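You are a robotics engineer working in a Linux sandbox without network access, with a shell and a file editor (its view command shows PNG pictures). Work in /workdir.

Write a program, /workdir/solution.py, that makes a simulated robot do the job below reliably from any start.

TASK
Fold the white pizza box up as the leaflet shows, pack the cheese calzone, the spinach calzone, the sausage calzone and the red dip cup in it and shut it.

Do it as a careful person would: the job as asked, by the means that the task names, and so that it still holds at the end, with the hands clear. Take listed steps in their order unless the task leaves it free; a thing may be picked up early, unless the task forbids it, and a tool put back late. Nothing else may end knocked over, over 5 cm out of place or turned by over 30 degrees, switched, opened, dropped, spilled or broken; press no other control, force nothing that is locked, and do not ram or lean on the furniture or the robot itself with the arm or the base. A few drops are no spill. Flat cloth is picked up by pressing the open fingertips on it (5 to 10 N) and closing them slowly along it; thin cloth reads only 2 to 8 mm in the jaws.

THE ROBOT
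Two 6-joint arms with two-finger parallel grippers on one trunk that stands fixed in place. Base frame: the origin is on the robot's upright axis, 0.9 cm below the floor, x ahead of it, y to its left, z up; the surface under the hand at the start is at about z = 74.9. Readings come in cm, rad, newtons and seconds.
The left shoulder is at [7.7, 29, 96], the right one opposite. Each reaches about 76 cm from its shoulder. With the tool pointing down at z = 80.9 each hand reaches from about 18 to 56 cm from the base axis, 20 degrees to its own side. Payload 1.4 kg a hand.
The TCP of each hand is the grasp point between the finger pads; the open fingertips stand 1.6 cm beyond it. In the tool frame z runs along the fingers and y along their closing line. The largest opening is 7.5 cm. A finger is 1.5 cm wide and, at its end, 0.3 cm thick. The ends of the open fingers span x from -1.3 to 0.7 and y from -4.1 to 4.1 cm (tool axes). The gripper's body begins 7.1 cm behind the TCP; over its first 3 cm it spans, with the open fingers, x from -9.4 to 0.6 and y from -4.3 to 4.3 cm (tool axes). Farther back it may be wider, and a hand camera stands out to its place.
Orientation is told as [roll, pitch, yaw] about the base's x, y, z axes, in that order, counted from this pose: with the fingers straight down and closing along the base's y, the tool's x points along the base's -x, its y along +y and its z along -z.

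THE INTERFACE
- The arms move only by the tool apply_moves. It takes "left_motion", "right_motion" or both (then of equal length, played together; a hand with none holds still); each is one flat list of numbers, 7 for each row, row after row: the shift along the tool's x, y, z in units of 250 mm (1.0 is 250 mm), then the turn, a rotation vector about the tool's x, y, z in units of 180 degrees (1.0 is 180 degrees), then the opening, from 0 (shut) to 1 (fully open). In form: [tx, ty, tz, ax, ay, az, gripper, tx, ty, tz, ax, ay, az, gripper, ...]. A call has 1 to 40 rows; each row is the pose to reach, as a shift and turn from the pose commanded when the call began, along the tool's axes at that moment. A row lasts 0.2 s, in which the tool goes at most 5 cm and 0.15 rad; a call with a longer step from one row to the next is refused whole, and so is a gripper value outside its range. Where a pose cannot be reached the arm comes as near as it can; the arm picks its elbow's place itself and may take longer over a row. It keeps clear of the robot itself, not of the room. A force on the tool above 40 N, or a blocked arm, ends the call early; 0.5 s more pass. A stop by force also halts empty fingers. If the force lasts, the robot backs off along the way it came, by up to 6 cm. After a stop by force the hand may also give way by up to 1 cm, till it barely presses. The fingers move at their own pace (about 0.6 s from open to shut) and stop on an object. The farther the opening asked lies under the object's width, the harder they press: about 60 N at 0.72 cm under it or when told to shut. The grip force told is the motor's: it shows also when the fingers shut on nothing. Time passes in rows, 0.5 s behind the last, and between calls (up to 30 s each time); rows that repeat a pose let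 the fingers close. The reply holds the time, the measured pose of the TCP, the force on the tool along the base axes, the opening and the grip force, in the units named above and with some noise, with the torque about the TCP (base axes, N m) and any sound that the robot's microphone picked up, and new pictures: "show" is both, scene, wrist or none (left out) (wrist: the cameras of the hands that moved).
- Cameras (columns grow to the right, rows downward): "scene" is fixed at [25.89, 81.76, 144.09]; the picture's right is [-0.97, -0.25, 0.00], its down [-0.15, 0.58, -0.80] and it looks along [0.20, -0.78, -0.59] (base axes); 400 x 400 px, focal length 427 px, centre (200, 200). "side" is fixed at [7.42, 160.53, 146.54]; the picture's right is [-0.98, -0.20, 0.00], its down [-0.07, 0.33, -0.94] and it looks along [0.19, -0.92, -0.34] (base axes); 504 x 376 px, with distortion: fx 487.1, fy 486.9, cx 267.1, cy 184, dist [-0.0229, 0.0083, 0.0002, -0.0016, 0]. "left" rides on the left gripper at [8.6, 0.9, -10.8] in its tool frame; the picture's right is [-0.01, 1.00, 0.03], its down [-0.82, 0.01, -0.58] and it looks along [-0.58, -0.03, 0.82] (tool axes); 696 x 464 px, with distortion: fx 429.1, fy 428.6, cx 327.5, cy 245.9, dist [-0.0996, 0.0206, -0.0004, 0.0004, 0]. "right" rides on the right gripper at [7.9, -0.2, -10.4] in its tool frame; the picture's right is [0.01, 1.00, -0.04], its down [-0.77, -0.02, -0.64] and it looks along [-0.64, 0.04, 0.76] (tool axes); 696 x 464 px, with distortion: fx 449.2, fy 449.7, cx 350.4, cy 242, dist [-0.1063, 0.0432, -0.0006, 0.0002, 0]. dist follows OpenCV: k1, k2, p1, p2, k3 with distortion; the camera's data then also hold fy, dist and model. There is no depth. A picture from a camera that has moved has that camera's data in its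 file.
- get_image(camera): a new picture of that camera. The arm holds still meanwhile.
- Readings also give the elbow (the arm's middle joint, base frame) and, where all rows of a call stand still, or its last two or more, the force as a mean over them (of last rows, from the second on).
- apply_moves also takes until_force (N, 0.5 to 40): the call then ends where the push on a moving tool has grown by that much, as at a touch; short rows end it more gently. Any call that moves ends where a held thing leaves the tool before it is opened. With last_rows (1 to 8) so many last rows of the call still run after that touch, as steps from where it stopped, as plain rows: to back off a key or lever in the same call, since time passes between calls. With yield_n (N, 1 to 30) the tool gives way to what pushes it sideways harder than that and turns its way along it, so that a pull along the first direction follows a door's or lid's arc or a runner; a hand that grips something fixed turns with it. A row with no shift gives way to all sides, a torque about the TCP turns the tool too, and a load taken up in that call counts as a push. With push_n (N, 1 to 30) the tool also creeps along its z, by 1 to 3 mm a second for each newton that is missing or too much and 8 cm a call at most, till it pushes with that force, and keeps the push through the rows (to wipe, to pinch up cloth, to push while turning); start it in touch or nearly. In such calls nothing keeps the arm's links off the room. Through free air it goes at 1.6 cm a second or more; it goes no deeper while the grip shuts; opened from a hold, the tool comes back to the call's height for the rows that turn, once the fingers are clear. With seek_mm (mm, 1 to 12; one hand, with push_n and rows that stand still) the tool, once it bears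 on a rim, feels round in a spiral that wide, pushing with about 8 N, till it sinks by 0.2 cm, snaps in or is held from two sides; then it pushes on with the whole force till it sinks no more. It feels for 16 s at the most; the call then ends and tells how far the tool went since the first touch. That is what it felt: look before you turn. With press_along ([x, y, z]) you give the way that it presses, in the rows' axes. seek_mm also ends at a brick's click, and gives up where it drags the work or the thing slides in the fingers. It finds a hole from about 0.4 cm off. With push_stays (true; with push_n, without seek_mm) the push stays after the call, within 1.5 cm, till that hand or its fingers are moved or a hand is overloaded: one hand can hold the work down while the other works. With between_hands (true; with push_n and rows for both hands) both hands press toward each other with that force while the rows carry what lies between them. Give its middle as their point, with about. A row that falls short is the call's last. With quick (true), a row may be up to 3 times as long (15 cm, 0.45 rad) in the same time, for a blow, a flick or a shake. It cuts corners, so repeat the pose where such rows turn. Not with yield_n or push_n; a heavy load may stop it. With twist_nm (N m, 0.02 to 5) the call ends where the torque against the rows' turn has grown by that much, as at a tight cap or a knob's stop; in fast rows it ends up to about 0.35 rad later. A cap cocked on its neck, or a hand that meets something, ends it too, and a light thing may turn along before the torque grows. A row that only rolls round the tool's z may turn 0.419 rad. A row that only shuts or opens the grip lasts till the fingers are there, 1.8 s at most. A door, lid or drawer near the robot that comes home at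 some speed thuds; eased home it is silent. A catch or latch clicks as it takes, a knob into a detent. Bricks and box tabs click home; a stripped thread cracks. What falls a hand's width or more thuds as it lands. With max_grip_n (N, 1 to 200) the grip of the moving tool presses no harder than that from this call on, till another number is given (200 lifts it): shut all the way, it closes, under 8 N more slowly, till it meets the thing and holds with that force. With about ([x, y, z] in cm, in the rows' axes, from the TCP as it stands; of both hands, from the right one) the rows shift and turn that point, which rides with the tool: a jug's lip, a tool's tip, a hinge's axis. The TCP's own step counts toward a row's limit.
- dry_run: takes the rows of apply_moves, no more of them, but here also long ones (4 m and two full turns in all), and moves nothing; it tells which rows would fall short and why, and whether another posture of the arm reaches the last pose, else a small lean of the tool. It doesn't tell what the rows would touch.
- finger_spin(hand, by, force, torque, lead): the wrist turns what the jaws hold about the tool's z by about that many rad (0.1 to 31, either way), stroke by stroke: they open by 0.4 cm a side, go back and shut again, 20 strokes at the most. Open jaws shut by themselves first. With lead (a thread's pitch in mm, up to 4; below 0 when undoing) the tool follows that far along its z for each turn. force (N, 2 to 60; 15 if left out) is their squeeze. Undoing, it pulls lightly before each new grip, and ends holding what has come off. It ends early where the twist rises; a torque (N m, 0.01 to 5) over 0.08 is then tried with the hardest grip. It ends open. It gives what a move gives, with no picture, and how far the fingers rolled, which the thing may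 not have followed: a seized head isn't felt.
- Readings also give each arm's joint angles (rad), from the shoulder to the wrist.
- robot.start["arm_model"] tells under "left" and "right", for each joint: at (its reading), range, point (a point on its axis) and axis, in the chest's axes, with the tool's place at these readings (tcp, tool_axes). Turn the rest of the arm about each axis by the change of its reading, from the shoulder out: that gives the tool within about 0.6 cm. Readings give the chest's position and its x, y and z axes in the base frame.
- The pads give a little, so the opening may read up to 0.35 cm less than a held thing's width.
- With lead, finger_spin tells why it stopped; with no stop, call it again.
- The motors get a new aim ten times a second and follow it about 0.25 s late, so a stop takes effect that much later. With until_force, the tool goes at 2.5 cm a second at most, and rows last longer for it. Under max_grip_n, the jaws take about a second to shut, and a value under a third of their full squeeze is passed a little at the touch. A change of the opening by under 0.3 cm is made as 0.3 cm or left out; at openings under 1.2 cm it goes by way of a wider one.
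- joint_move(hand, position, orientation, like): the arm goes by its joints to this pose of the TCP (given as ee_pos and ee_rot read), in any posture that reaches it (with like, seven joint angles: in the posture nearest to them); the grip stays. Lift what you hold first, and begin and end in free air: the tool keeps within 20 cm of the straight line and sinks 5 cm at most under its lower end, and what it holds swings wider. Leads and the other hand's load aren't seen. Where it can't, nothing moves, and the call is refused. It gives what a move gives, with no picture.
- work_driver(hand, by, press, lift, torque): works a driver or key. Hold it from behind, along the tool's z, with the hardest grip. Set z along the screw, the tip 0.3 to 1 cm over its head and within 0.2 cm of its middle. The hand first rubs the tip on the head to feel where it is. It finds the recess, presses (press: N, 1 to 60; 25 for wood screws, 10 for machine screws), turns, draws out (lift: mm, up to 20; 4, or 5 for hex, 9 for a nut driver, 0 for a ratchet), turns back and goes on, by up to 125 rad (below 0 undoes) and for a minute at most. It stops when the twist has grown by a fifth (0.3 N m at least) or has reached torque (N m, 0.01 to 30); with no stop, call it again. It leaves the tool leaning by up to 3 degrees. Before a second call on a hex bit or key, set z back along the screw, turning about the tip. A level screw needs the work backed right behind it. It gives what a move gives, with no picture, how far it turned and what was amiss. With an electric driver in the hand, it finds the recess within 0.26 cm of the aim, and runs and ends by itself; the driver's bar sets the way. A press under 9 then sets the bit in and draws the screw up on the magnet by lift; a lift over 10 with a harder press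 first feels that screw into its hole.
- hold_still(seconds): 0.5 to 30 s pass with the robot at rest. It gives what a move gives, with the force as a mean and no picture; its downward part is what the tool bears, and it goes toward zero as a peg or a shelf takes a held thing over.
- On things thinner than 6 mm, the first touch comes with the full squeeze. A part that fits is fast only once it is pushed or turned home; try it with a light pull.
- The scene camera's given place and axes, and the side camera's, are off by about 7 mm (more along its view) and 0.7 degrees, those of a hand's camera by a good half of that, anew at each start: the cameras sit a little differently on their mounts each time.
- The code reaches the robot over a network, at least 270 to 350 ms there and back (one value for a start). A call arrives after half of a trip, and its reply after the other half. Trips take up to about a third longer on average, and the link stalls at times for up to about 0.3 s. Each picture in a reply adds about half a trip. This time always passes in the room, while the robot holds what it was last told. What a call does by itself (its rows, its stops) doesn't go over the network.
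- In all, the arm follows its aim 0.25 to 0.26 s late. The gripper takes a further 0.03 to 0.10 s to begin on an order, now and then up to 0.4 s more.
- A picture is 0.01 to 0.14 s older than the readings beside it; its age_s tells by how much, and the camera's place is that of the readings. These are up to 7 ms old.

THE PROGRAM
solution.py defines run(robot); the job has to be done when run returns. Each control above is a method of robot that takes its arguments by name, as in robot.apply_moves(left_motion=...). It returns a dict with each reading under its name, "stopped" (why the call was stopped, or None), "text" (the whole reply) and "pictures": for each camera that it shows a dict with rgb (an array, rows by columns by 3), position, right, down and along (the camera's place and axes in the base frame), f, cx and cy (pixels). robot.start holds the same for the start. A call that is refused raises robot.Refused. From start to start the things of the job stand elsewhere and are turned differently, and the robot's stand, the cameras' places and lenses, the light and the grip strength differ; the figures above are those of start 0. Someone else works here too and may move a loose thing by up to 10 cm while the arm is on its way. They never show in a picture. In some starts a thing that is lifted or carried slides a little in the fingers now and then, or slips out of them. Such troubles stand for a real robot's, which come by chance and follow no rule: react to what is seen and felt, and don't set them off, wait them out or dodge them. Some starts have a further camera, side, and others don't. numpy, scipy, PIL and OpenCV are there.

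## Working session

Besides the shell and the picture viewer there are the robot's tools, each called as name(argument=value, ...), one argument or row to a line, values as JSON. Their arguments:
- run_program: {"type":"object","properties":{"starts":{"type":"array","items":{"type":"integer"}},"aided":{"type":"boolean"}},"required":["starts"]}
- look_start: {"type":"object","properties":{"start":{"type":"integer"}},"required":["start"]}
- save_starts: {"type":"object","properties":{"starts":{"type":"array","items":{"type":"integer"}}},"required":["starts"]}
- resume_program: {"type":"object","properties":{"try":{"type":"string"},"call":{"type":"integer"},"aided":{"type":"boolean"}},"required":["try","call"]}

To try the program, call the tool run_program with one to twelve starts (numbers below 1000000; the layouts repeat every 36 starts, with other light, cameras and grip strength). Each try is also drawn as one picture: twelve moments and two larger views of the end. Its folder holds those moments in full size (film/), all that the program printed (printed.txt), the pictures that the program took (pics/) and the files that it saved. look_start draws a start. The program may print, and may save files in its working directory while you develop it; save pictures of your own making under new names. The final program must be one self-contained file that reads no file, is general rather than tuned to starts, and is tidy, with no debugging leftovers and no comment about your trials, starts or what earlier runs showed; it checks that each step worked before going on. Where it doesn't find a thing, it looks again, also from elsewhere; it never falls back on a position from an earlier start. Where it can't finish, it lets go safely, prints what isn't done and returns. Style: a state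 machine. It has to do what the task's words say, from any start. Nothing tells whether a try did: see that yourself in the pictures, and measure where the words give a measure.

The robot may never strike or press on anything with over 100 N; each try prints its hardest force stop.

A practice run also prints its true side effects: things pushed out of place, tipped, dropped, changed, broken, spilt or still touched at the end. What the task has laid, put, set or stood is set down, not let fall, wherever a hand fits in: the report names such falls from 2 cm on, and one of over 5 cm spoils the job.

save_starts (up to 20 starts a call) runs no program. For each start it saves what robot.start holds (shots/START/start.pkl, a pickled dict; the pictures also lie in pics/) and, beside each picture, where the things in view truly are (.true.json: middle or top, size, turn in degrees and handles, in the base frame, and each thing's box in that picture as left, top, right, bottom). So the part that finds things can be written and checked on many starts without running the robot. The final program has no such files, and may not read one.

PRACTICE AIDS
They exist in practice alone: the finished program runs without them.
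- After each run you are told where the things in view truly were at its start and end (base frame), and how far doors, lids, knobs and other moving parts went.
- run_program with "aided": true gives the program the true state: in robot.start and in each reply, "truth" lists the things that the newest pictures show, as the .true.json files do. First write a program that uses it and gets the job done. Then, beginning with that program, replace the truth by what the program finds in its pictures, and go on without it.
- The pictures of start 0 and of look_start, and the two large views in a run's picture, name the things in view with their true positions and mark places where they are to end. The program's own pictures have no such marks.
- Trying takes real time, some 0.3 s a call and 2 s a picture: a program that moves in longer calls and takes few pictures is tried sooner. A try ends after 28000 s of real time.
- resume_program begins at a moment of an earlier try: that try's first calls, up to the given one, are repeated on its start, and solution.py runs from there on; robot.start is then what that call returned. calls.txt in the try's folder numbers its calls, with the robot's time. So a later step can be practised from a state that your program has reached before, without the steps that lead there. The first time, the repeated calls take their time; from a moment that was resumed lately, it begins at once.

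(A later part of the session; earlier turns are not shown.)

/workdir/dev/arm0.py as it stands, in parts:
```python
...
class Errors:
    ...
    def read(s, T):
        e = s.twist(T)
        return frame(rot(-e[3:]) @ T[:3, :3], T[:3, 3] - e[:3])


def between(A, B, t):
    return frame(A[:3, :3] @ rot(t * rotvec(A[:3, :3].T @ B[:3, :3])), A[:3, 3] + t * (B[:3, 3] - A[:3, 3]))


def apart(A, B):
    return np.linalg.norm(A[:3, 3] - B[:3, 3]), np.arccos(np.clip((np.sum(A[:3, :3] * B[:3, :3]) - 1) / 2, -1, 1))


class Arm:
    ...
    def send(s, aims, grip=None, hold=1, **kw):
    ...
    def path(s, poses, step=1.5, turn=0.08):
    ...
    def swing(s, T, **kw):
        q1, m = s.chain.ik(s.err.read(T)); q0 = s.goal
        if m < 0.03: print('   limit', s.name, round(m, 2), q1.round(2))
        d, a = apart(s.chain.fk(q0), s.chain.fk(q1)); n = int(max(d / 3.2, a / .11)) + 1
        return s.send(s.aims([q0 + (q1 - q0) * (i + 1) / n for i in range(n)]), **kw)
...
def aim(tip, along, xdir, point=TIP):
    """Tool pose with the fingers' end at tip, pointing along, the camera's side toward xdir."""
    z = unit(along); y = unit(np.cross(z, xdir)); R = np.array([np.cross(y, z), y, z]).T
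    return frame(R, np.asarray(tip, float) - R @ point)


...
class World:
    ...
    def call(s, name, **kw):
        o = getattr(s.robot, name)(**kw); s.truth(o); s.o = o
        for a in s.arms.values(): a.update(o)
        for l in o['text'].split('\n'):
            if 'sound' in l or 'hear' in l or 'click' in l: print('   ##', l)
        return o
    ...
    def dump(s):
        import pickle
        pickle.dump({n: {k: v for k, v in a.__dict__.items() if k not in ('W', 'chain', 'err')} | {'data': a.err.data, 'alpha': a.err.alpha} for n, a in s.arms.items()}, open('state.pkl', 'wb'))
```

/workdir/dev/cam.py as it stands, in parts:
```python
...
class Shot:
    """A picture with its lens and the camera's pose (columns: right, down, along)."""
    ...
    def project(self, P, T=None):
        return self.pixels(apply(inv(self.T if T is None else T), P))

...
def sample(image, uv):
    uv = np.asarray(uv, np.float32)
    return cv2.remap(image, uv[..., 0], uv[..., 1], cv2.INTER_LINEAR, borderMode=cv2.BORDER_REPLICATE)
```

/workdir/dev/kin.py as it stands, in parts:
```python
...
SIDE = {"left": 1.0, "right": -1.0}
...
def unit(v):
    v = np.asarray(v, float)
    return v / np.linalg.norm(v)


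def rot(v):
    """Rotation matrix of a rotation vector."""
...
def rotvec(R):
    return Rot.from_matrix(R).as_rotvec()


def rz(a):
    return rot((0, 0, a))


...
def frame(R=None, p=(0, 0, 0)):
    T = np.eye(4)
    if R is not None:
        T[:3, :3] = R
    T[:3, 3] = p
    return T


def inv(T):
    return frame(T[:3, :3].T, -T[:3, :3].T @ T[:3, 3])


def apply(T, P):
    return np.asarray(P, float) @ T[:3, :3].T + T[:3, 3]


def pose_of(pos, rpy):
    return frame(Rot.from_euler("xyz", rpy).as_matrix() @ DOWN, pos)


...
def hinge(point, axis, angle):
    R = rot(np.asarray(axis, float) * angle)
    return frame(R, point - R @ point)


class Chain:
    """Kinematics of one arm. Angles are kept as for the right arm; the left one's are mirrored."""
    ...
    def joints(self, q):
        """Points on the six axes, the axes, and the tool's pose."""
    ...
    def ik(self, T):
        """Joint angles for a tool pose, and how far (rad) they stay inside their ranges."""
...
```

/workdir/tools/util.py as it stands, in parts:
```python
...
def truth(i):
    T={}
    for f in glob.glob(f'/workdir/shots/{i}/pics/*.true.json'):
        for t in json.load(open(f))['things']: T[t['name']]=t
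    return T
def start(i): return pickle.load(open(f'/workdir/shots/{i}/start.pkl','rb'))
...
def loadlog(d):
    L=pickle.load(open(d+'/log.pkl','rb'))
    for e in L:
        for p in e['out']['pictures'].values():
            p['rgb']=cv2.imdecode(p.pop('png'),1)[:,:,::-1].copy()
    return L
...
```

View /workdir/runs/011_start0/film.png

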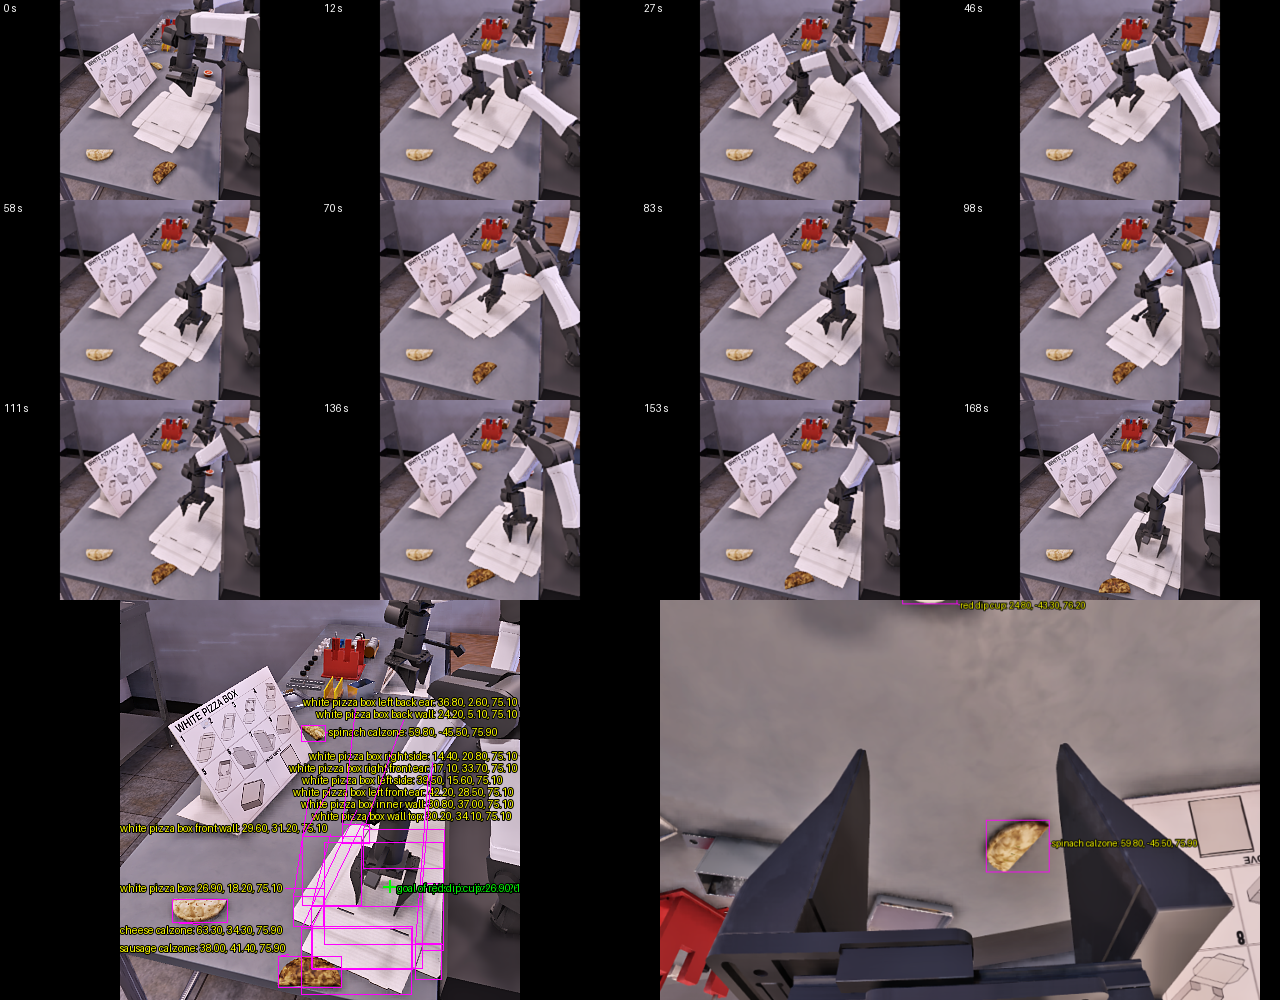

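```bash
cd /workdir; cat dev/solid.py; python3 - <<'E'
import sys; sys.path.insert(0,'tools')
from util import *
names=set()
for i in range(36): names|=set(truth(i))
print([n for n in names if 'pizza' not in n])
s=start(0); print(np.array(s['arm_model']['right']['range']).round(2).tolist())
E
```

```text
def _hand_spheres(width):
    """Spheres (x, y, z, radius) that fill the hand, in the tool frame."""
    S = [(-4.4, 0, z, 3.1) for z in (-13.0, -15.0, -17.5, -20.0)]
    S += [(x, y, -10.2, 1.5) for x in (-7.4, -4.4, -1.4) for y in (-3.4, 0, 3.4)]
    S += [(x, 0, -12.3, 0.8) for x in (0.5, 2.5, 4.5, 6.5)] + [(8.9, 0, -11.6, 2.0)]
    for s in (1, -1):
        y = s * width / 2
        S += [(x, y + s * 0.4, -7.6, 1.3) for x in (-8.3, -5.8, -3.2, -0.6)]
        S += [(x, y + s * r, z, r) for x, z, r in ((-0.3, -5.2, 1.0), (-2.4, -5.2, 1.0), (-4.2, -5.6, 0.8), (-0.1, -3.2, 0.75),
                                                   (-1.9, -3.2, 0.75), (0.2, -1.5, 0.5), (-1.2, -1.5, 0.5))]
    return np.array(S)


def arm_spheres(chain, q, width):
    P, A, T = chain.joints(q)
    hand = _hand_spheres(width)
    up = -A[4]
    back = np.cross(A[1], unit(P[3] - P[2]))
    S = [(*(P[1] + t * (P[2] - P[1])), 4.2) for t in (0.2, 0.4, 0.6, 0.8, 1.0)]
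    knee = P[2] + rot(A[1] * -1.33) @ unit(P[3] - P[2]) * 6.0
    S += [(*(knee + t * (P[3] - knee)), 3.8) for t in (0, 0.17, 0.33, 0.5, 0.67, 0.83, 1.0)]
    S += [(*(P[4] + up * 6.0), 3.6), (*((P[3] + P[4]) / 2 + up * 3.5), 3.2)]
    return np.vstack([S, np.c_[apply(T, hand[:, :3]), hand[:, 3]]])
['sausage calzone', 'leaflet', 'slotted block', 'cheese calzone', 'spinach calzone', 'yellow finger guard', 'filling hopper', 'red dip cup']
[[-2.58, 3.02], [-1.54, 2.06], [0.0, 0.0], [0.03, 3.05], [-1.54, 1.54], [0.03, 3.11], [-2.06, 2.06]]
```

```bash
cd /workdir; cat > dev/e4.py <<'E'
def rows_of(cmd,poses,g=1.0):
    rows=[]
    for T in poses:
        D=inv(cmd)@T; rows+=[*(D[:3,3]/25),*(rotvec(D[:3,:3])/np.pi),g]
    return [float(v) for v in rows]
def main(robot):
    W=World(robot); L,R=W.L,W.R
    R.swing(pose_of([38,-22,88],[0,0,0]))
    # left camera looks toward -y
    for p,al,x in (([38,5,90],[0,-1,-.6],[0,0,1]),):
        pass
    L.swing(pose_of([38,22,92],[0,0,0]))
    L.swing(aim([38,4,88],[0,-1,-.7],[-1,0,0]))
    L.swing(aim([36,2,92],[-.6,-1,-.25],[-1,0,0]),show='wrist')
    for yaw in (1.57,-1.2):
        R.swing(pose_of([38,-22,88],[0,0,yaw])); W.call('get_image',camera='left')
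    R.send([],grip=0,hold=4); W.call('get_image',camera='left')
    R.swing(pose_of([38,-12,88],[0,0,0]),grip=1)
    L.swing(pose_of([38,22,92],[0,0,0]))
    o=robot.dry_run(left_motion=rows_of(L.cmd,[pose_of([38,-12,92],[0,0,0]),pose_of([38,22,92],[0,0,0]),pose_of([15,10,84],[0,0,0]),pose_of([38,22,92],[0,0,0]),pose_of([38,-12,92],[0,0,1])]))
    print(o['text']); print({k:v for k,v in o.items() if k not in('text','pictures')})
E
./mk kin cam box arm0 e4; cat > tmp/chk.py <<'E'
import sys; sys.path.insert(0,'/workdir/tools')
from util import *
for f in 'kin cam box arm0'.split(): exec(open(f'/workdir/dev/{f}.py').read())
s=start(0); CH={n:Chain(n,s['arm_model'][n]) for n in SIDE}
E
python3 - <<'E'
exec(open('/workdir/tmp/chk.py').read())
for T in (aim([38,4,88],[0,-1,-.7],[-1,0,0]),aim([36,2,92],[-.6,-1,-.25],[-1,0,0]),aim([36,2,92],[0,-1,-.25],[0,0,1]),aim([36,2,96],[0,-1,.3],[0,0,-1]),aim([36,2,92],[0.6,-1,-.2],[0,0,-1]),aim([36,2,92],[-.5,-1,-.2],[-1,0,0]),aim([36,2,92],[0.3,-1,-.2],[1,0,0])): print(CH['left'].ik(T))
E
```

```text
(array([-0.296,  0.489,  1.915,  0.343,  0.9  , -0.489]), np.float64(0.6355974652322949))
(array([-0.335,  1.155,  0.897,  1.848,  1.278,  0.656]), np.float64(-0.31239114887081443))
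(array([-0.301,  0.488,  2.426, -0.643,  1.185, -2.479]), np.float64(-0.4192400915674548))
(array([-0.302,  0.795,  2.372, -2.386,  1.154, -0.745]), np.float64(-0.8505042936409157))
(array([-0.561,  0.091,  2.732, -1.063,  0.462,  0.085]), np.float64(0.3223426128281419))
(array([-0.321,  1.062,  1.083,  1.668,  1.344,  0.596]), np.float64(-0.1319618151046804))
(array([-0.535,  0.296,  2.803, -1.273,  0.728,  1.799]), np.float64(0.2516413922205154))
```

```bash
cd /workdir; python3 - <<'E'
s=open('dev/e4.py').read()
a=s.index("    R.swing(pose_of([38,-22,88]"); b=s.index("    R.swing(pose_of([38,-12,88]")
s=s[:a]+"""    L.swing(pose_of([38,22,92],[0,0,0]))
    L.swing(aim([38,8,87],[0,-1,-.45],[-1,0,0]))
    for yaw in (0,1.4,-1.1):
        R.swing(pose_of([38,-12,80],[0,0,yaw])); W.call('get_image',camera='left')
    R.send([],grip=0,hold=4); W.call('get_image',camera='left')
    R.swing(pose_of([38,-22,88],[0,0,0]))
    L.swing(pose_of([38,22,92],[0,0,0]))
"""+s[b:]
open('dev/e4.py','w').write(s)
E
./mk kin cam box arm0 e4
```

```text
(no output)
```

run_program(
  starts=[17],
)

```text
start 17: the program ran to its end; ended at 31 s after 15 calls; force stops 0; side effects: none; picture: runs/012_start17/film.png
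truly, at the start (base frame, cm): white pizza box middle [43.9, 6.2, 75.1], turned -168.0 degrees; cheese calzone middle [25.9, 32.6, 76.0], turned -116.0 degrees; white pizza box inside top [43.9, 6.0, 75.2], turned -168.0 degrees; spinach calzone middle [46.2, 42.5, 76.0], turned 97.0 degrees; sausage calzone middle [65.9, -33.4, 76.0], turned -55.0 degrees; red dip cup middle [38.4, -35.6, 76.2], turned -74.0 degrees; white pizza box right back ear middle [34.1, -9.4, 75.1], turned to 0.0 degrees (shut 90.0, open 0.0); white pizza box front wall middle [41.1, 19.2, 75.1], turned to -0.0 degrees (shut 90.0, open 0.0); white pizza box right front ear middle [28.6, 16.5, 75.1], turned to -0.0 degrees (shut 90.0, open 0.0); white pizza box wall top middle [40.4, 22.2, 75.1], turned to -0.0 degrees (shut 90.0, open 0.0); white pizza box inner wall middle [39.8, 25.0, 75.1], turned to 0.0 degrees (shut 90.0, open 0.0); white pizza box right side middle [31.3, 3.5, 75.1], turned to 0.0 degrees (shut 90.0, open 0.0); white pizza box right lid wing middle [37.8, -22.2, 75.1], turned to 0.0 degrees (shut 90.0, open 0.0); white pizza box back wall middle [46.6, -6.8, 75.1], turned to -0.0 degrees (shut 90.0, open 0.0); white pizza box left front ear middle [53.6, 21.8, 75.1], turned to -0.0 degrees (shut 90.0, open 0.0); white pizza box lid middle [49.3, -19.3, 75.1], turned to 0.0 degrees (shut 90.0, open 0.0)
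truly, at the end (base frame, cm): white pizza box middle [43.9, 6.2, 75.1], turned -168.0 degrees; cheese calzone middle [25.9, 32.6, 76.0], turned -116.0 degrees; white pizza box inside top [43.9, 6.0, 75.2], turned -168.0 degrees; spinach calzone middle [46.2, 42.5, 76.0], turned 97.0 degrees; sausage calzone middle [65.9, -33.4, 76.0], turned -55.0 degrees; red dip cup middle [38.4, -35.6, 76.2], turned -74.0 degrees; white pizza box right back ear middle [34.1, -9.4, 75.1], turned to 0.0 degrees (shut 90.0, open 0.0); white pizza box right lid wing middle [37.8, -22.2, 75.1], turned to 0.0 degrees (shut 90.0, open 0.0); white pizza box back wall middle [46.6, -6.8, 75.1], turned to -0.0 degrees (shut 90.0, open 0.0); white pizza box wall top middle [40.4, 22.2, 75.1], turned to -0.0 degrees (shut 90.0, open 0.0); white pizza box inner wall middle [39.8, 25.0, 75.1], turned to 0.0 degrees (shut 90.0, open 0.0); white pizza box front wall middle [41.1, 19.2, 75.1], turned to -0.0 degrees (shut 90.0, open 0.0); white pizza box lid middle [49.3, -19.3, 75.1], turned to 0.0 degrees (shut 90.0, open 0.0); white pizza box right front ear middle [28.6, 16.5, 75.1], turned to -0.0 degrees (shut 90.0, open 0.0); white pizza box right side middle [31.3, 3.5, 75.1], turned to 0.0 degrees (shut 90.0, open 0.0); white pizza box left front ear middle [53.6, 21.8, 75.1], turned to -0.0 degrees (shut 90.0, open 0.0)
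truly, parts that move: white pizza box right back ear turns from 90 (shut) to 0 (open) degrees: 0 at the start, 0 to 0 on the way, 0 at the end; white pizza box front wall turns from 90 (shut) to 0 (open) degrees: -0 at the start, -0 to -0 on the way, -0 at the end; white pizza box right front ear turns from 90 (shut) to 0 (open) degrees: -0 at the start, -0 to -0 on the way, -0 at the end; white pizza box wall top turns from 90 (shut) to 0 (open) degrees: -0 at the start, -0 to -0 on the way, -0 at the end; white pizza box inner wall turns from 90 (shut) to 0 (open) degrees: 0 at the start, 0 to 0 on the way, 0 at the end; white pizza box right side turns from 90 (shut) to 0 (open) degrees: 0 at the start, 0 to 0 on the way, 0 at the end; white pizza box right lid wing turns from 90 (shut) to 0 (open) degrees: 0 at the start, 0 to 0 on the way, 0 at the end; white pizza box back wall turns from 90 (shut) to 0 (open) degrees: -0 at the start, -0 to -0 on the way, -0 at the end
left hand would fall short: row 1, 2, 3, 5 (row 1: the arm would meet the other arm; short by 13.5 cm and 0.017 rad; no clear posture reaches the last pose from here)
{'stopped': None, 'left hand would fall short': 'row 1, 2, 3, 5 (row 1: the arm would meet the other arm; short by 13.5 cm and 0.017 rad; no clear posture reaches the last pose from here)'}
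calls 15 cpu 0.1
```

```bash
cd /workdir; ls runs/012_start17/pics; cat > tmp/g1.py <<'E'
exec(open('/workdir/tmp/chk.py').read())
L=loadlog('runs/012_start17'); ims=[]
for e in L:
    if e['call']=='get_image':
        o=e['out']; sh=Shot(o['pictures']['left']); T=pose_of(o['right_ee_pos'],o['right_ee_rot'])
        im=sh.rgb[:,:,::-1].copy(); im=np.clip(255*(im/255.)**.6,0,255).astype(np.uint8)
        ims.append(im)
cv2.imwrite('tmp/m.png',np.vstack([np.hstack(ims[:2]),np.hstack(ims[2:4])]))
E
python3 tmp/g1.py
```

```text
000_left.json
000_left.png
000_right.json
000_right.png
000_scene.json
000_scene.png
000_side.json
000_side.png
005_left.json
005_left.png
007_left.json
007_left.png
010_left.json
010_left.png
012_left.json
012_left.pngTraceback (most recent call last):
  File "/workdir/tmp/g1.py", line 5, in <module>
    o=e['out']; sh=Shot(o['pictures']['left']); T=pose_of(o['right_ee_pos'],o['right_ee_rot'])
                                                          ~^^^^^^^^^^^^^^^^
KeyError: 'right_ee_pos'
```

View /workdir/tmp/m.png

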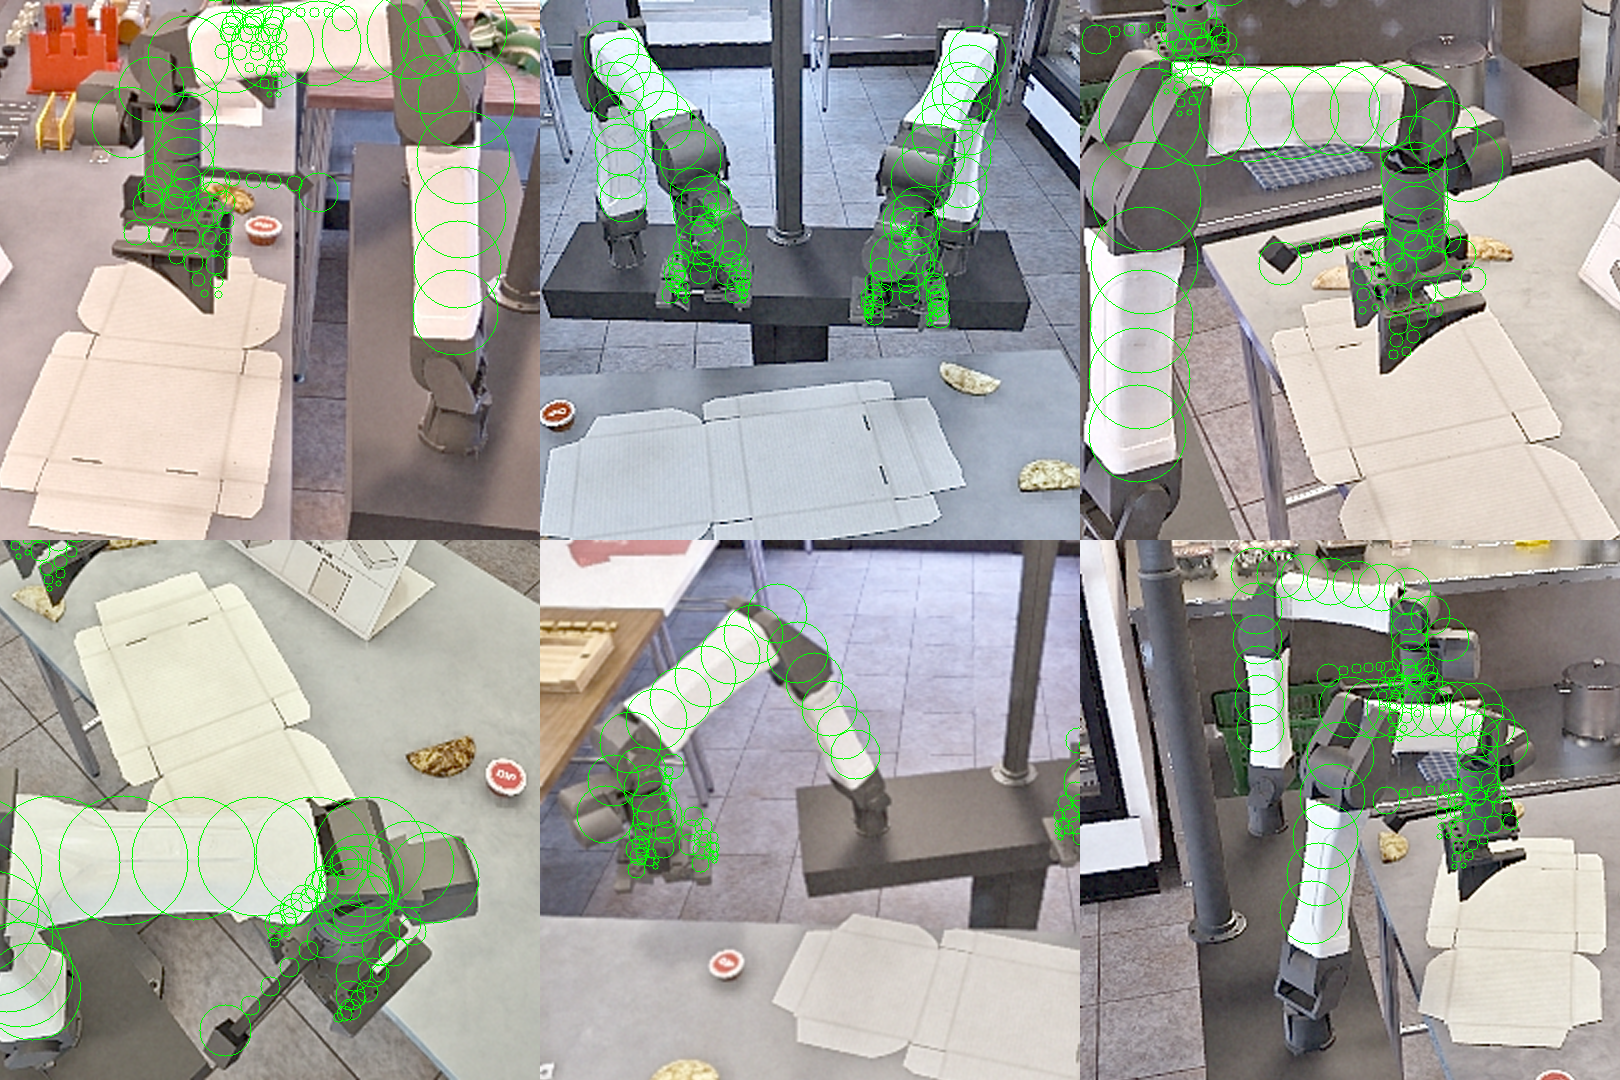

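```bash
cd /workdir; cat > tmp/g1.py <<'E'
exec(open('/workdir/tmp/chk.py').read())
L=loadlog('runs/012_start17'); ims=[]
for e in L:
    if e['call']=='get_image':
        o=e['out']; sh=Shot(o['pictures']['left'])
        im=sh.rgb[:,:,::-1].copy(); im=np.clip(255*(im/255.)**.6,0,255).astype(np.uint8)
        ims.append(im)
cv2.imwrite('tmp/m.png',np.vstack([np.hstack(ims[:2]),np.hstack(ims[2:4])]))
E
python3 tmp/g1.py
```

```text
(no output)
```

View /workdir/tmp/m.png

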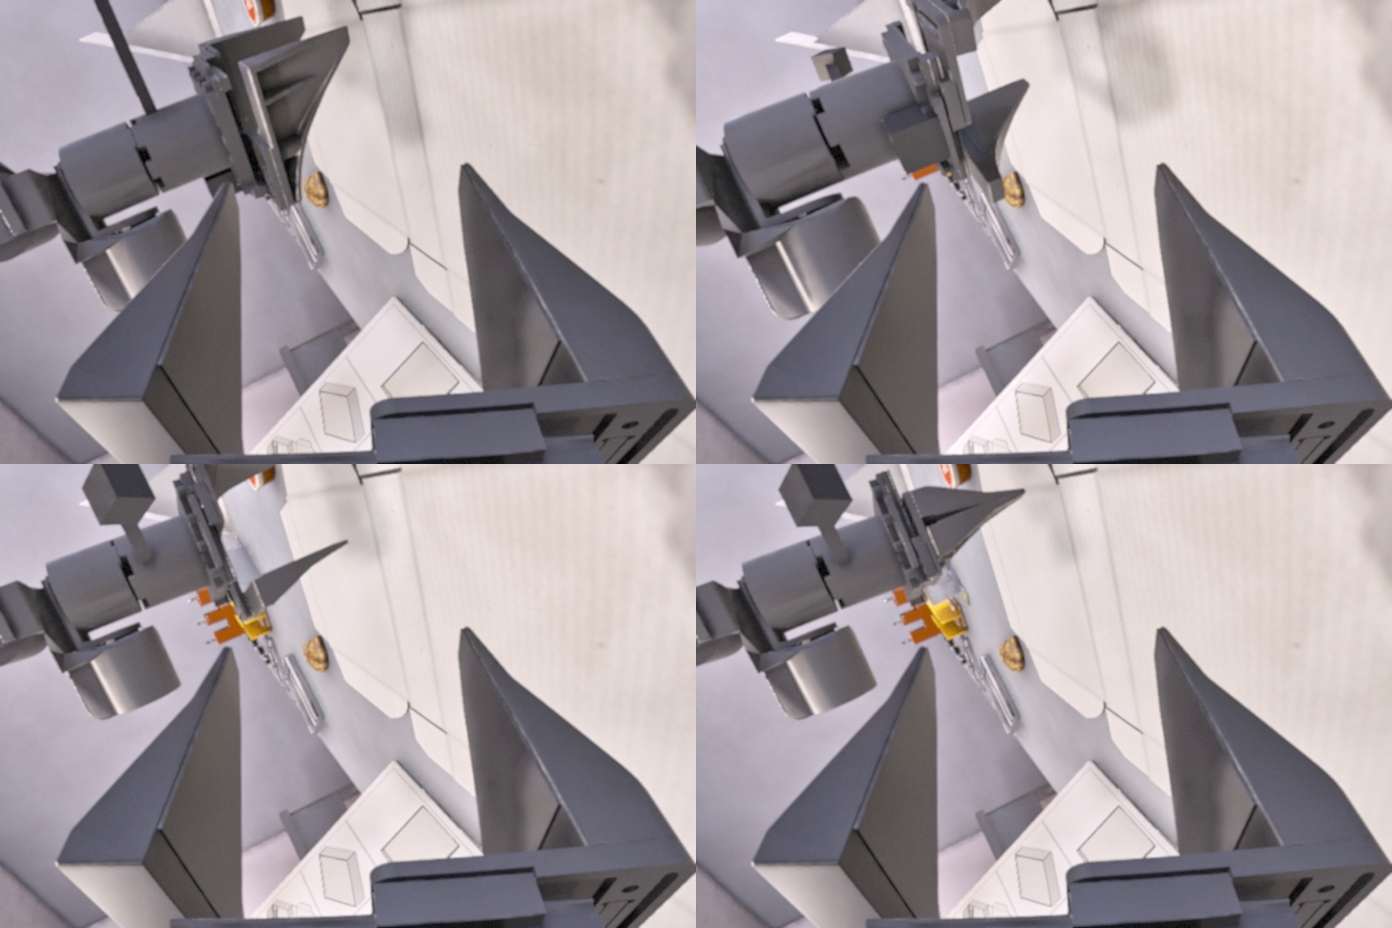

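```bash
cd /workdir; cat > tmp/g1.py <<'E'
exec(open('/workdir/tmp/chk.py').read())
L=loadlog('runs/012_start17'); ims=[]; V=[]
for e in L:
    o=e['out']
    if 'right_ee_pos' in o: T=pose_of(o['right_ee_pos'],o['right_ee_rot'])
    if e['call']=='get_image': V.append((Shot(o['pictures']['left']),T))
from scipy.optimize import least_squares
def view(k,plane,val,tip,px,ur,s=26):
    sh,T=V[k]
    # shift camera by rotation so that the tip matches
    f=lambda x:sh.project(apply(T,tip),sh.T@frame(rot([x[0],x[1],0])))-px
    C=sh.T@frame(rot([*least_squares(f,[0,0]).x,0]))
    u,z=np.meshgrid(np.arange(*ur,1/s),np.arange(-24,3,1/s))
    P=np.stack([u,0*u+val,z] if plane=='y' else [0*u+val,u,z],-1)
    im=sample(sh.rgb[:,:,::-1].copy(),sh.project(apply(T,P),C)); im=np.clip(255*(im/255.)**.6,0,255).astype(np.uint8)
    for a in range(ur[0],ur[1]):
        for b in range(-24,3):
            cv2.circle(im,(int((a-ur[0])*s),int((b+24)*s)),2 if a%5==0 and b%5==0 else 1,(0,0,255) if a==0 or b==0 else (0,255,0),-1)
    return im
cv2.imwrite('tmp/m.png',np.hstack([view(0,'y',3.9,[.7,3.85,1.35],[347,27],(-13,10)),view(3,'x',0.6,[.7,0,1.35],[327,27],(-7,7)),view(2,'x',.6,[.7,-3.85,1.35],[347,78],(-8,8))]))
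E
python3 tmp/g1.py
```

```text
(no output)
```

View /workdir/tmp/m.png

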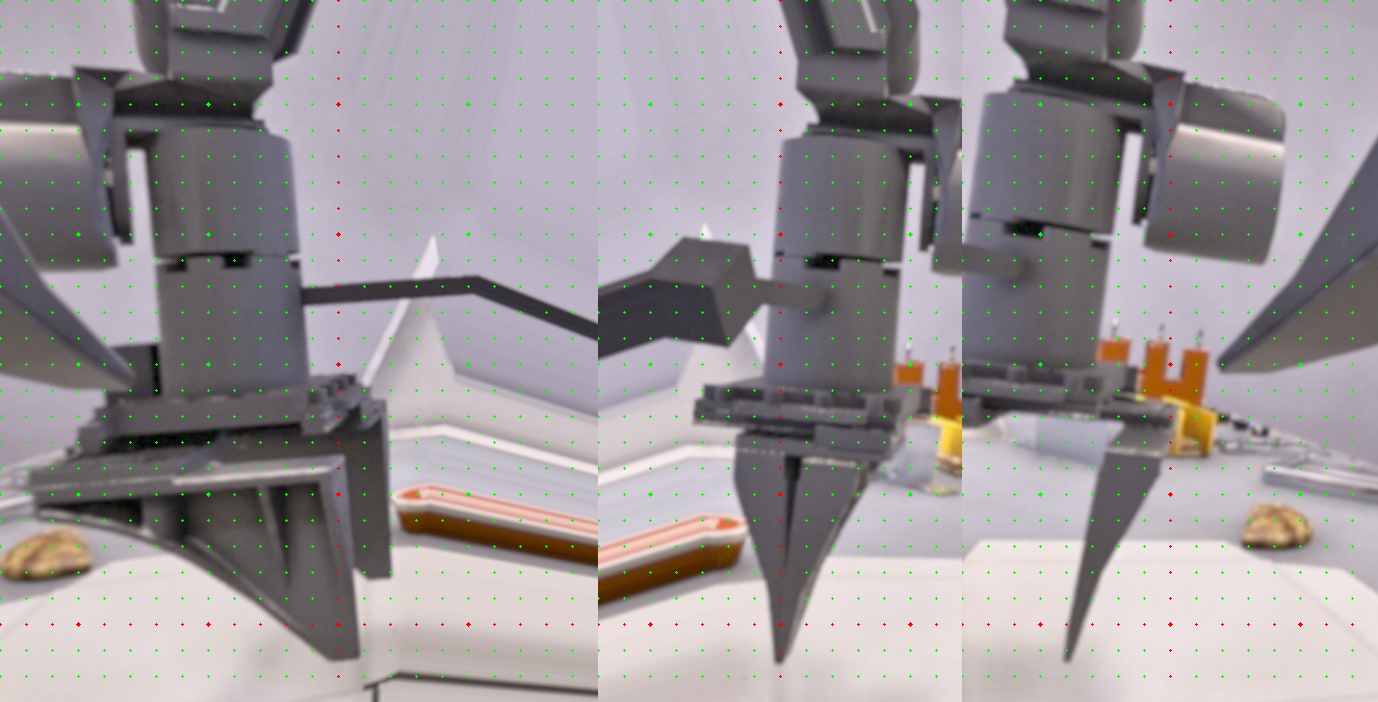

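```bash
cd /workdir; cat > dev/solid.py <<'E'
def _finger():
    """Spheres (x, y outward from the pad, z, radius) that fill one finger."""
    S = []
    for z, back, thick in ((1.3, -0.4, 0.3), (0.8, -0.8, 0.34), (0.1, -1.3, 0.45), (-0.8, -2.2, 0.65), (-1.9, -3.3, 0.9),
                           (-3.2, -4.9, 1.3), (-4.6, -7.5, 1.7), (-6.0, -9.4, 2.2)):
        r = thick / 2
        S += [(x, r, z, r) for x in np.linspace(0.7 - r, back + r, int((0.7 - back) / (1.4 * thick)) + 2)]
    return np.array(S)


FINGER = _finger()
PALM = np.array([(-4.4, 0, z, 3.0) for z in (-11.0, -13.5, -16.0, -18.5)]
                + [(x, y, -8.1, 1.2) for x in (-8.3, -5.7, -3.1, -0.5) for y in (-3.3, -1.1, 1.1, 3.3)]
                + [(x, 0, -12.3, 0.7) for x in (0.0, 2.0, 4.0, 6.0)] + [(8.8, 0, -11.6, 2.0), (-8.3, 0, -10, 1.5)])


def hand_spheres(width):
    """Spheres of the whole hand in the tool frame, the fingers first."""
    one = FINGER + (0, width / 2, 0, 0)
    return np.vstack([one, one * (1, -1, 1, 1), PALM])


def arm_spheres(chain, q, width):
    P, A, T = chain.joints(q)
    hand = hand_spheres(width)
    knee = P[2] + rot(A[1] * -1.33) @ unit(P[3] - P[2]) * 6.0
    t = np.linspace(0, 1, 7)[:, None]
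    links = np.vstack([P[1] + t[1:] * (P[2] - P[1]), knee + t * (P[3] - knee),
                       P[4] - A[4] * 6.5, P[3] - A[4] * 3.0 + 0.3 * (P[4] - P[3])])
    radii = np.r_[[4.0] * 6, 4.0, [3.4] * 5, 3.8, 3.6, 3.0]
    return np.vstack([np.c_[apply(T, hand[:, :3]), hand[:, 3]], np.c_[links, radii]])


def gap_between(A, B):
    from scipy.spatial.distance import cdist
    return (cdist(A[:, :3], B[:, :3]) - A[:, 3:] - B[:, 3]).min()


def gap_to_block(S, low, high):
    d = np.maximum(np.asarray(low) - S[:, :3], S[:, :3] - high)
    return (np.linalg.norm(np.maximum(d, 0), axis=1) + np.minimum(d.max(1), 0) - S[:, 3]).min()


def gap_to_body(S):
    S = np.vstack([S[:-15], S[-9:]])
    return min(gap_to_block(S, (-8, -44, 80.5), (16, 44, 86.3)), gap_to_block(S, (-8, -7, 0), (8, 7, 81)),
               gap_to_block(S, (-3, -3, 80), (3, 3, 200)))
E
cat > dev/e4.py <<'E'
import re,pickle
def rows_of(cmd,poses,g=1.0):
    rows=[]
    for T in poses:
        D=inv(cmd)@T; rows+=[*(D[:3,3]/25),*(rotvec(D[:3,:3])/np.pi),g]
    return [float(v) for v in rows]
def main(robot):
    W=World(robot); L,R=W.L,W.R; rng=np.random.default_rng(0); out=[]
    L.swing(pose_of([36,27,86],[0,0,0]))
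    for p,e in (([36,-8,82],[0,0,0]),([36,-8,82],[0,0,1.3]),([38,-8,82],[0.6,0,-.6]),([42,-8,82],[0,-.5,0.3]),([30,-42,90],[0,0,0])):
        R.swing(pose_of(p,e)); far=p[1]<-30; n=0
        SR=arm_spheres(R.chain,R.q,7.5)
        while n<(70 if far else 45):
            e=rng.uniform(-1,1,3)*[.8,.6,1.7]
            a=rng.uniform([34,18,79],[42,26,86]); b=rng.uniform([8,-5,78],[14,50,86]) if far else np.array(p)+rng.uniform([-8,0,-4],[8,4,4])
            A,B=pose_of(a,e),pose_of(b,e); ok=True
            for T in [between(L.cmd,A,t) for t in (.3,.6)]+[between(A,B,t) for t in np.linspace(0,1,25)]:
                q,m=L.chain.ik(T); S=arm_spheres(L.chain,q,7.5)
                if m<.05: ok=False; break
                if min(gap_between(S,SR),gap_to_body(S))<-1: break
            if not ok: continue
            n+=1
            o=robot.dry_run(left_motion=rows_of(L.cmd,[A,B])); out.append((R.q.copy(),A,B,o['text']))
    pickle.dump(out,open('dry.pkl','wb'))
E
./mk kin cam box solid arm0 e4
```

```text
(no output)
```

run_program(
  starts=[17],
  aided=true,
)

```text
start 17: the program ran to its end; ended at 106 s after 256 calls; force stops 0; side effects: none; picture: runs/013_start17/film.png
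truly, at the start (base frame, cm): white pizza box middle [43.9, 6.2, 75.1], turned -168.0 degrees; cheese calzone middle [25.9, 32.6, 76.0], turned -116.0 degrees; white pizza box inside top [43.9, 6.0, 75.2], turned -168.0 degrees; spinach calzone middle [46.2, 42.5, 76.0], turned 97.0 degrees; sausage calzone middle [65.9, -33.4, 76.0], turned -55.0 degrees; red dip cup middle [38.4, -35.6, 76.2], turned -74.0 degrees; white pizza box right back ear middle [34.1, -9.4, 75.1], turned to 0.0 degrees (shut 90.0, open 0.0); white pizza box front wall middle [41.1, 19.2, 75.1], turned to -0.0 degrees (shut 90.0, open 0.0); white pizza box right front ear middle [28.6, 16.5, 75.1], turned to -0.0 degrees (shut 90.0, open 0.0); white pizza box wall top middle [40.4, 22.2, 75.1], turned to -0.0 degrees (shut 90.0, open 0.0); white pizza box inner wall middle [39.8, 25.0, 75.1], turned to 0.0 degrees (shut 90.0, open 0.0); white pizza box right side middle [31.3, 3.5, 75.1], turned to 0.0 degrees (shut 90.0, open 0.0); white pizza box right lid wing middle [37.8, -22.2, 75.1], turned to 0.0 degrees (shut 90.0, open 0.0); white pizza box back wall middle [46.6, -6.8, 75.1], turned to -0.0 degrees (shut 90.0, open 0.0); white pizza box left front ear middle [53.6, 21.8, 75.1], turned to -0.0 degrees (shut 90.0, open 0.0); white pizza box lid middle [49.3, -19.3, 75.1], turned to 0.0 degrees (shut 90.0, open 0.0)
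truly, at the end (base frame, cm): white pizza box middle [43.9, 6.2, 75.1], turned -168.0 degrees; cheese calzone middle [25.9, 32.6, 76.0], turned -116.0 degrees; white pizza box inside top [43.9, 6.0, 75.2], turned -168.0 degrees; spinach calzone middle [46.2, 42.5, 76.0], turned 97.0 degrees; sausage calzone middle [65.9, -33.4, 76.0], turned -55.0 degrees; red dip cup middle [38.4, -35.6, 76.2], turned -74.0 degrees; white pizza box inner wall middle [39.8, 25.0, 75.1], turned to 0.0 degrees (shut 90.0, open 0.0); white pizza box wall top middle [40.4, 22.2, 75.1], turned to -0.0 degrees (shut 90.0, open 0.0); white pizza box front wall middle [41.1, 19.2, 75.1], turned to -0.0 degrees (shut 90.0, open 0.0); white pizza box right front ear middle [28.6, 16.5, 75.1], turned to -0.0 degrees (shut 90.0, open 0.0); white pizza box left front ear middle [53.6, 21.8, 75.1], turned to -0.0 degrees (shut 90.0, open 0.0); white pizza box right lid wing middle [37.8, -22.2, 75.1], turned to 0.0 degrees (shut 90.0, open 0.0); white pizza box right side middle [31.3, 3.5, 75.1], turned to 0.0 degrees (shut 90.0, open 0.0); white pizza box lid flap middle [51.9, -31.4, 75.1], turned to 0.0 degrees (shut 90.0, open 0.0); white pizza box left side middle [56.4, 8.9, 75.1], turned to 0.0 degrees (shut 90.0, open 0.0); white pizza box lid middle [49.3, -19.3, 75.1], turned to 0.0 degrees (shut 90.0, open 0.0)
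truly, parts that move: white pizza box right back ear turns from 90 (shut) to 0 (open) degrees: 0 at the start, 0 to 0 on the way, 0 at the end; white pizza box front wall turns from 90 (shut) to 0 (open) degrees: -0 at the start, -0 to -0 on the way, -0 at the end; white pizza box right front ear turns from 90 (shut) to 0 (open) degrees: -0 at the start, -0 to -0 on the way, -0 at the end; white pizza box wall top turns from 90 (shut) to 0 (open) degrees: -0 at the start, -0 to -0 on the way, -0 at the end; white pizza box inner wall turns from 90 (shut) to 0 (open) degrees: 0 at the start, 0 to 0 on the way, 0 at the end; white pizza box right side turns from 90 (shut) to 0 (open) degrees: 0 at the start, 0 to 0 on the way, 0 at the end; white pizza box right lid wing turns from 90 (shut) to 0 (open) degrees: 0 at the start, 0 to 0 on the way, 0 at the end; white pizza box back wall turns from 90 (shut) to 0 (open) degrees: -0 at the start, -0 to -0 on the way, -0 at the end
calls 256 cpu 2.8
```

```bash
cd /workdir; sed -i "s/'kin cam box arm0'/'kin cam box solid arm0'/" tmp/chk.py; cat > tmp/g2.py <<'E'
exec(open('/workdir/tmp/chk.py').read())
import re,collections
from scipy.spatial.distance import cdist
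D=pickle.load(open('runs/013_start17/dry.pkl','rb')); res=collections.defaultdict(list)
nf=2*len(FINGER)
def part(i):
    if i<nf: return 'finger'
    i-=nf
    if i<4: return 'motor'
    if i<20: return 'plate'
    if i<24: return 'rod'
    if i==24: return 'cam'
    if i==25: return 'blk'
    i-=26
    return 'upper' if i<6 else 'fore' if i<12 else ['pitch','yawm','link'][i-12]
for qr,A,B,t in D:
    m=re.search(r'\(row (\d): (.*?); short by ([\d.]+) cm and ([\d.]+)',t)
    SR=arm_spheres(CH['right'],qr,7.5)
    if not m:
        g=min(min(gap_between(S,SR),gap_to_body(S)) for S in [arm_spheres(CH['left'],CH['left'].ik(between(A,B,u))[0],7.5) for u in np.linspace(0,1,20)]); res['free'].append(g); continue
    if m[1]!='2': continue
    T=between(B,A,float(m[3])/apart(A,B)[0]); S=arm_spheres(CH['left'],CH['left'].ik(T)[0],7.5)
    if 'other' in m[2]:
        d=cdist(S[:,:3],SR[:,:3])-S[:,3:]-SR[:,3]; i,j=np.unravel_index(d.argmin(),d.shape); res['-'.join(sorted([part(i),part(j)]))].append(d.min())
    elif 'body' in m[2]:
        g=[gap_to_block(S[i:i+1],(-8,-44,80.5),(16,44,86.3)) for i in range(len(S))]; res['body '+part(np.argmin(g))].append(min(g))
    else: res[m[2]].append(0)
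for k,v in sorted(res.items()): print(k,len(v),np.percentile(v,[0,25,50,75,100]).round(1))
E
python3 tmp/g2.py
```

```text
blk-finger 4 [-1.7 -1.7 -1.4 -1.  -0.4]
blk-plate 1 [-2.3 -2.3 -2.3 -2.3 -2.3]
body cam 16 [-1.6 -0.7 -0.1  0.5  2.5]
body finger 53 [0.3 0.5 0.6 0.9 1.8]
body motor 1 [0.1 0.1 0.1 0.1 0.1]
body plate 1 [0.5 0.5 0.5 0.5 0.5]
cam-motor 11 [-1.9 -1.5 -1.3 -1.  -0.3]
cam-plate 3 [-2.2 -2.1 -2.  -0.4  1.2]
cam-yawm 2 [-1.5 -1.5 -1.4 -1.4 -1.4]
finger-finger 18 [-1.6 -1.4 -1.1 -0.8  0.9]
finger-motor 1 [-2. -2. -2. -2. -2.]
finger-plate 27 [-1.9 -1.4 -1.  -0.7  0.4]
finger-rod 1 [-1.3 -1.3 -1.3 -1.3 -1.3]
finger-yawm 3 [0.6 0.6 0.7 0.8 0.9]
free 40 [-2.4 -1.3 -0.7 -0.1  4.2]
link-yawm 5 [0.5 0.6 0.7 1.9 2. ]
motor-yawm 5 [0.6 0.6 0.7 1.3 1.7]
pitch-yawm 1 [1.3 1.3 1.3 1.3 1.3]
plate-plate 9 [-2.1 -1.6 -1.4  0.   1.4]
plate-yawm 9 [-0.7  0.1  0.5  1.   1.4]
rod-yawm 2 [-0.5 -0.3 -0.1  0.1  0.3]
the arm can't take that pose from this posture 1 [0. 0. 0. 0. 0.]
yawm-yawm 35 [-0.8 -0.1  0.1  0.7  1.6]
```

```bash
cd /workdir; cat >> tmp/chk.py <<'E'
def check(hand,T,w=7.5,table=74.9):
    q,m=CH[hand].ik(T); S=arm_spheres(CH[hand],q,w); nf=2*len(FINGER)
    far=np.r_[S[:nf][np.tile(FINGER[:,2],2)<-2.5],S[nf:]]
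    return m,gap_to_body(S),(far[:,2]-far[:,3]).min()-table
def okay(hand,T,w=7.5):
    m,b,t=check(hand,T,w); return 'J' if m<.06 else 'B' if b<1.5 else 'T' if t<.7 else '.'
E
cat > tmp/g3.py <<'E'
exec(open('/workdir/tmp/chk.py').read())
for cx,cy in ((43.9,6.2),(38,0),(38,10)):
  B=frame(rz(np.pi),[cx,cy,75.05]); print(cx,cy)
  for s in (1,-1):
    for cam in (-1,1):
        out=[]
        for fore in (-40,-20,0,20,40):
            T0=B@aim([s*12.6,0,0],[0,np.tan(np.radians(fore)),-1],[0,cam,0]); H=lambda a:B@hinge(np.array([s*9.6,0,.15]),[0,-s,0],np.radians(a))@inv(B)
            out.append(''.join(okay('left',H(a)@T0,6) for a in range(0,91,10)))
        print('  side',s,'cam',cam,*out)
E
python3 tmp/g3.py
```

```text
43.9 6.2
  side 1 cam -1 JJJJJJJJJJ ...JJJJJJJ ....JJJJJJ .....JJJJJ ......JJJJ
  side 1 cam 1 JJJJJJJJJJ JJJJJJJJJJ JJJJ.JJJJJ JJJ...JJJJ TTTTTTTJJJ
  side -1 cam -1 JJJJJJJJTJ JJJJ..TTTT JJ.....TTJ J......TJJ .......TJJ
  side -1 cam 1 JJJJJJJJJJ JJJJJJJTTJ J......TJJ ......TTJJ TTTTTTTTJJ
38 0
  side 1 cam -1 JJJJJJJJJJ ..JJJJJJJJ ....JJJJJJ ......JJJJ .......JJJ
  side 1 cam 1 JJJJJJJJJJ JJJJJJJJJJ JJJJJJJJJJ JJJJJJTJJJ JJJJJJJTJJ
  side -1 cam -1 JJJJJJJJJJ JJJJ..TTTT JJ.....TTJ .......TTJ .......TJJ
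  side -1 cam 1 JJJJJJJJJJ JJJJJJJJJJ JJJJJJJTTJ JJJ...TTJJ TTTTTTTTJJ
38 10
  side 1 cam -1 TTJJJJJJJJ ....JJJJJJ .....JJJJJ ......JJJJ .......JJJ
  side 1 cam 1 JJJJJJJJJJ JJJJJJJJJJ JJJJ..JJJJ JJ....TJJJ TTTTTTTTJJ
  side -1 cam -1 JJJJTTTTTJ J.....TTTJ .......TJJ .......TJJ .......JJJ
  side -1 cam 1 JJJJJJJJJJ JJJJJJJTTJ .......TJJ ......TJJJ TTTTTTTTJJ
```

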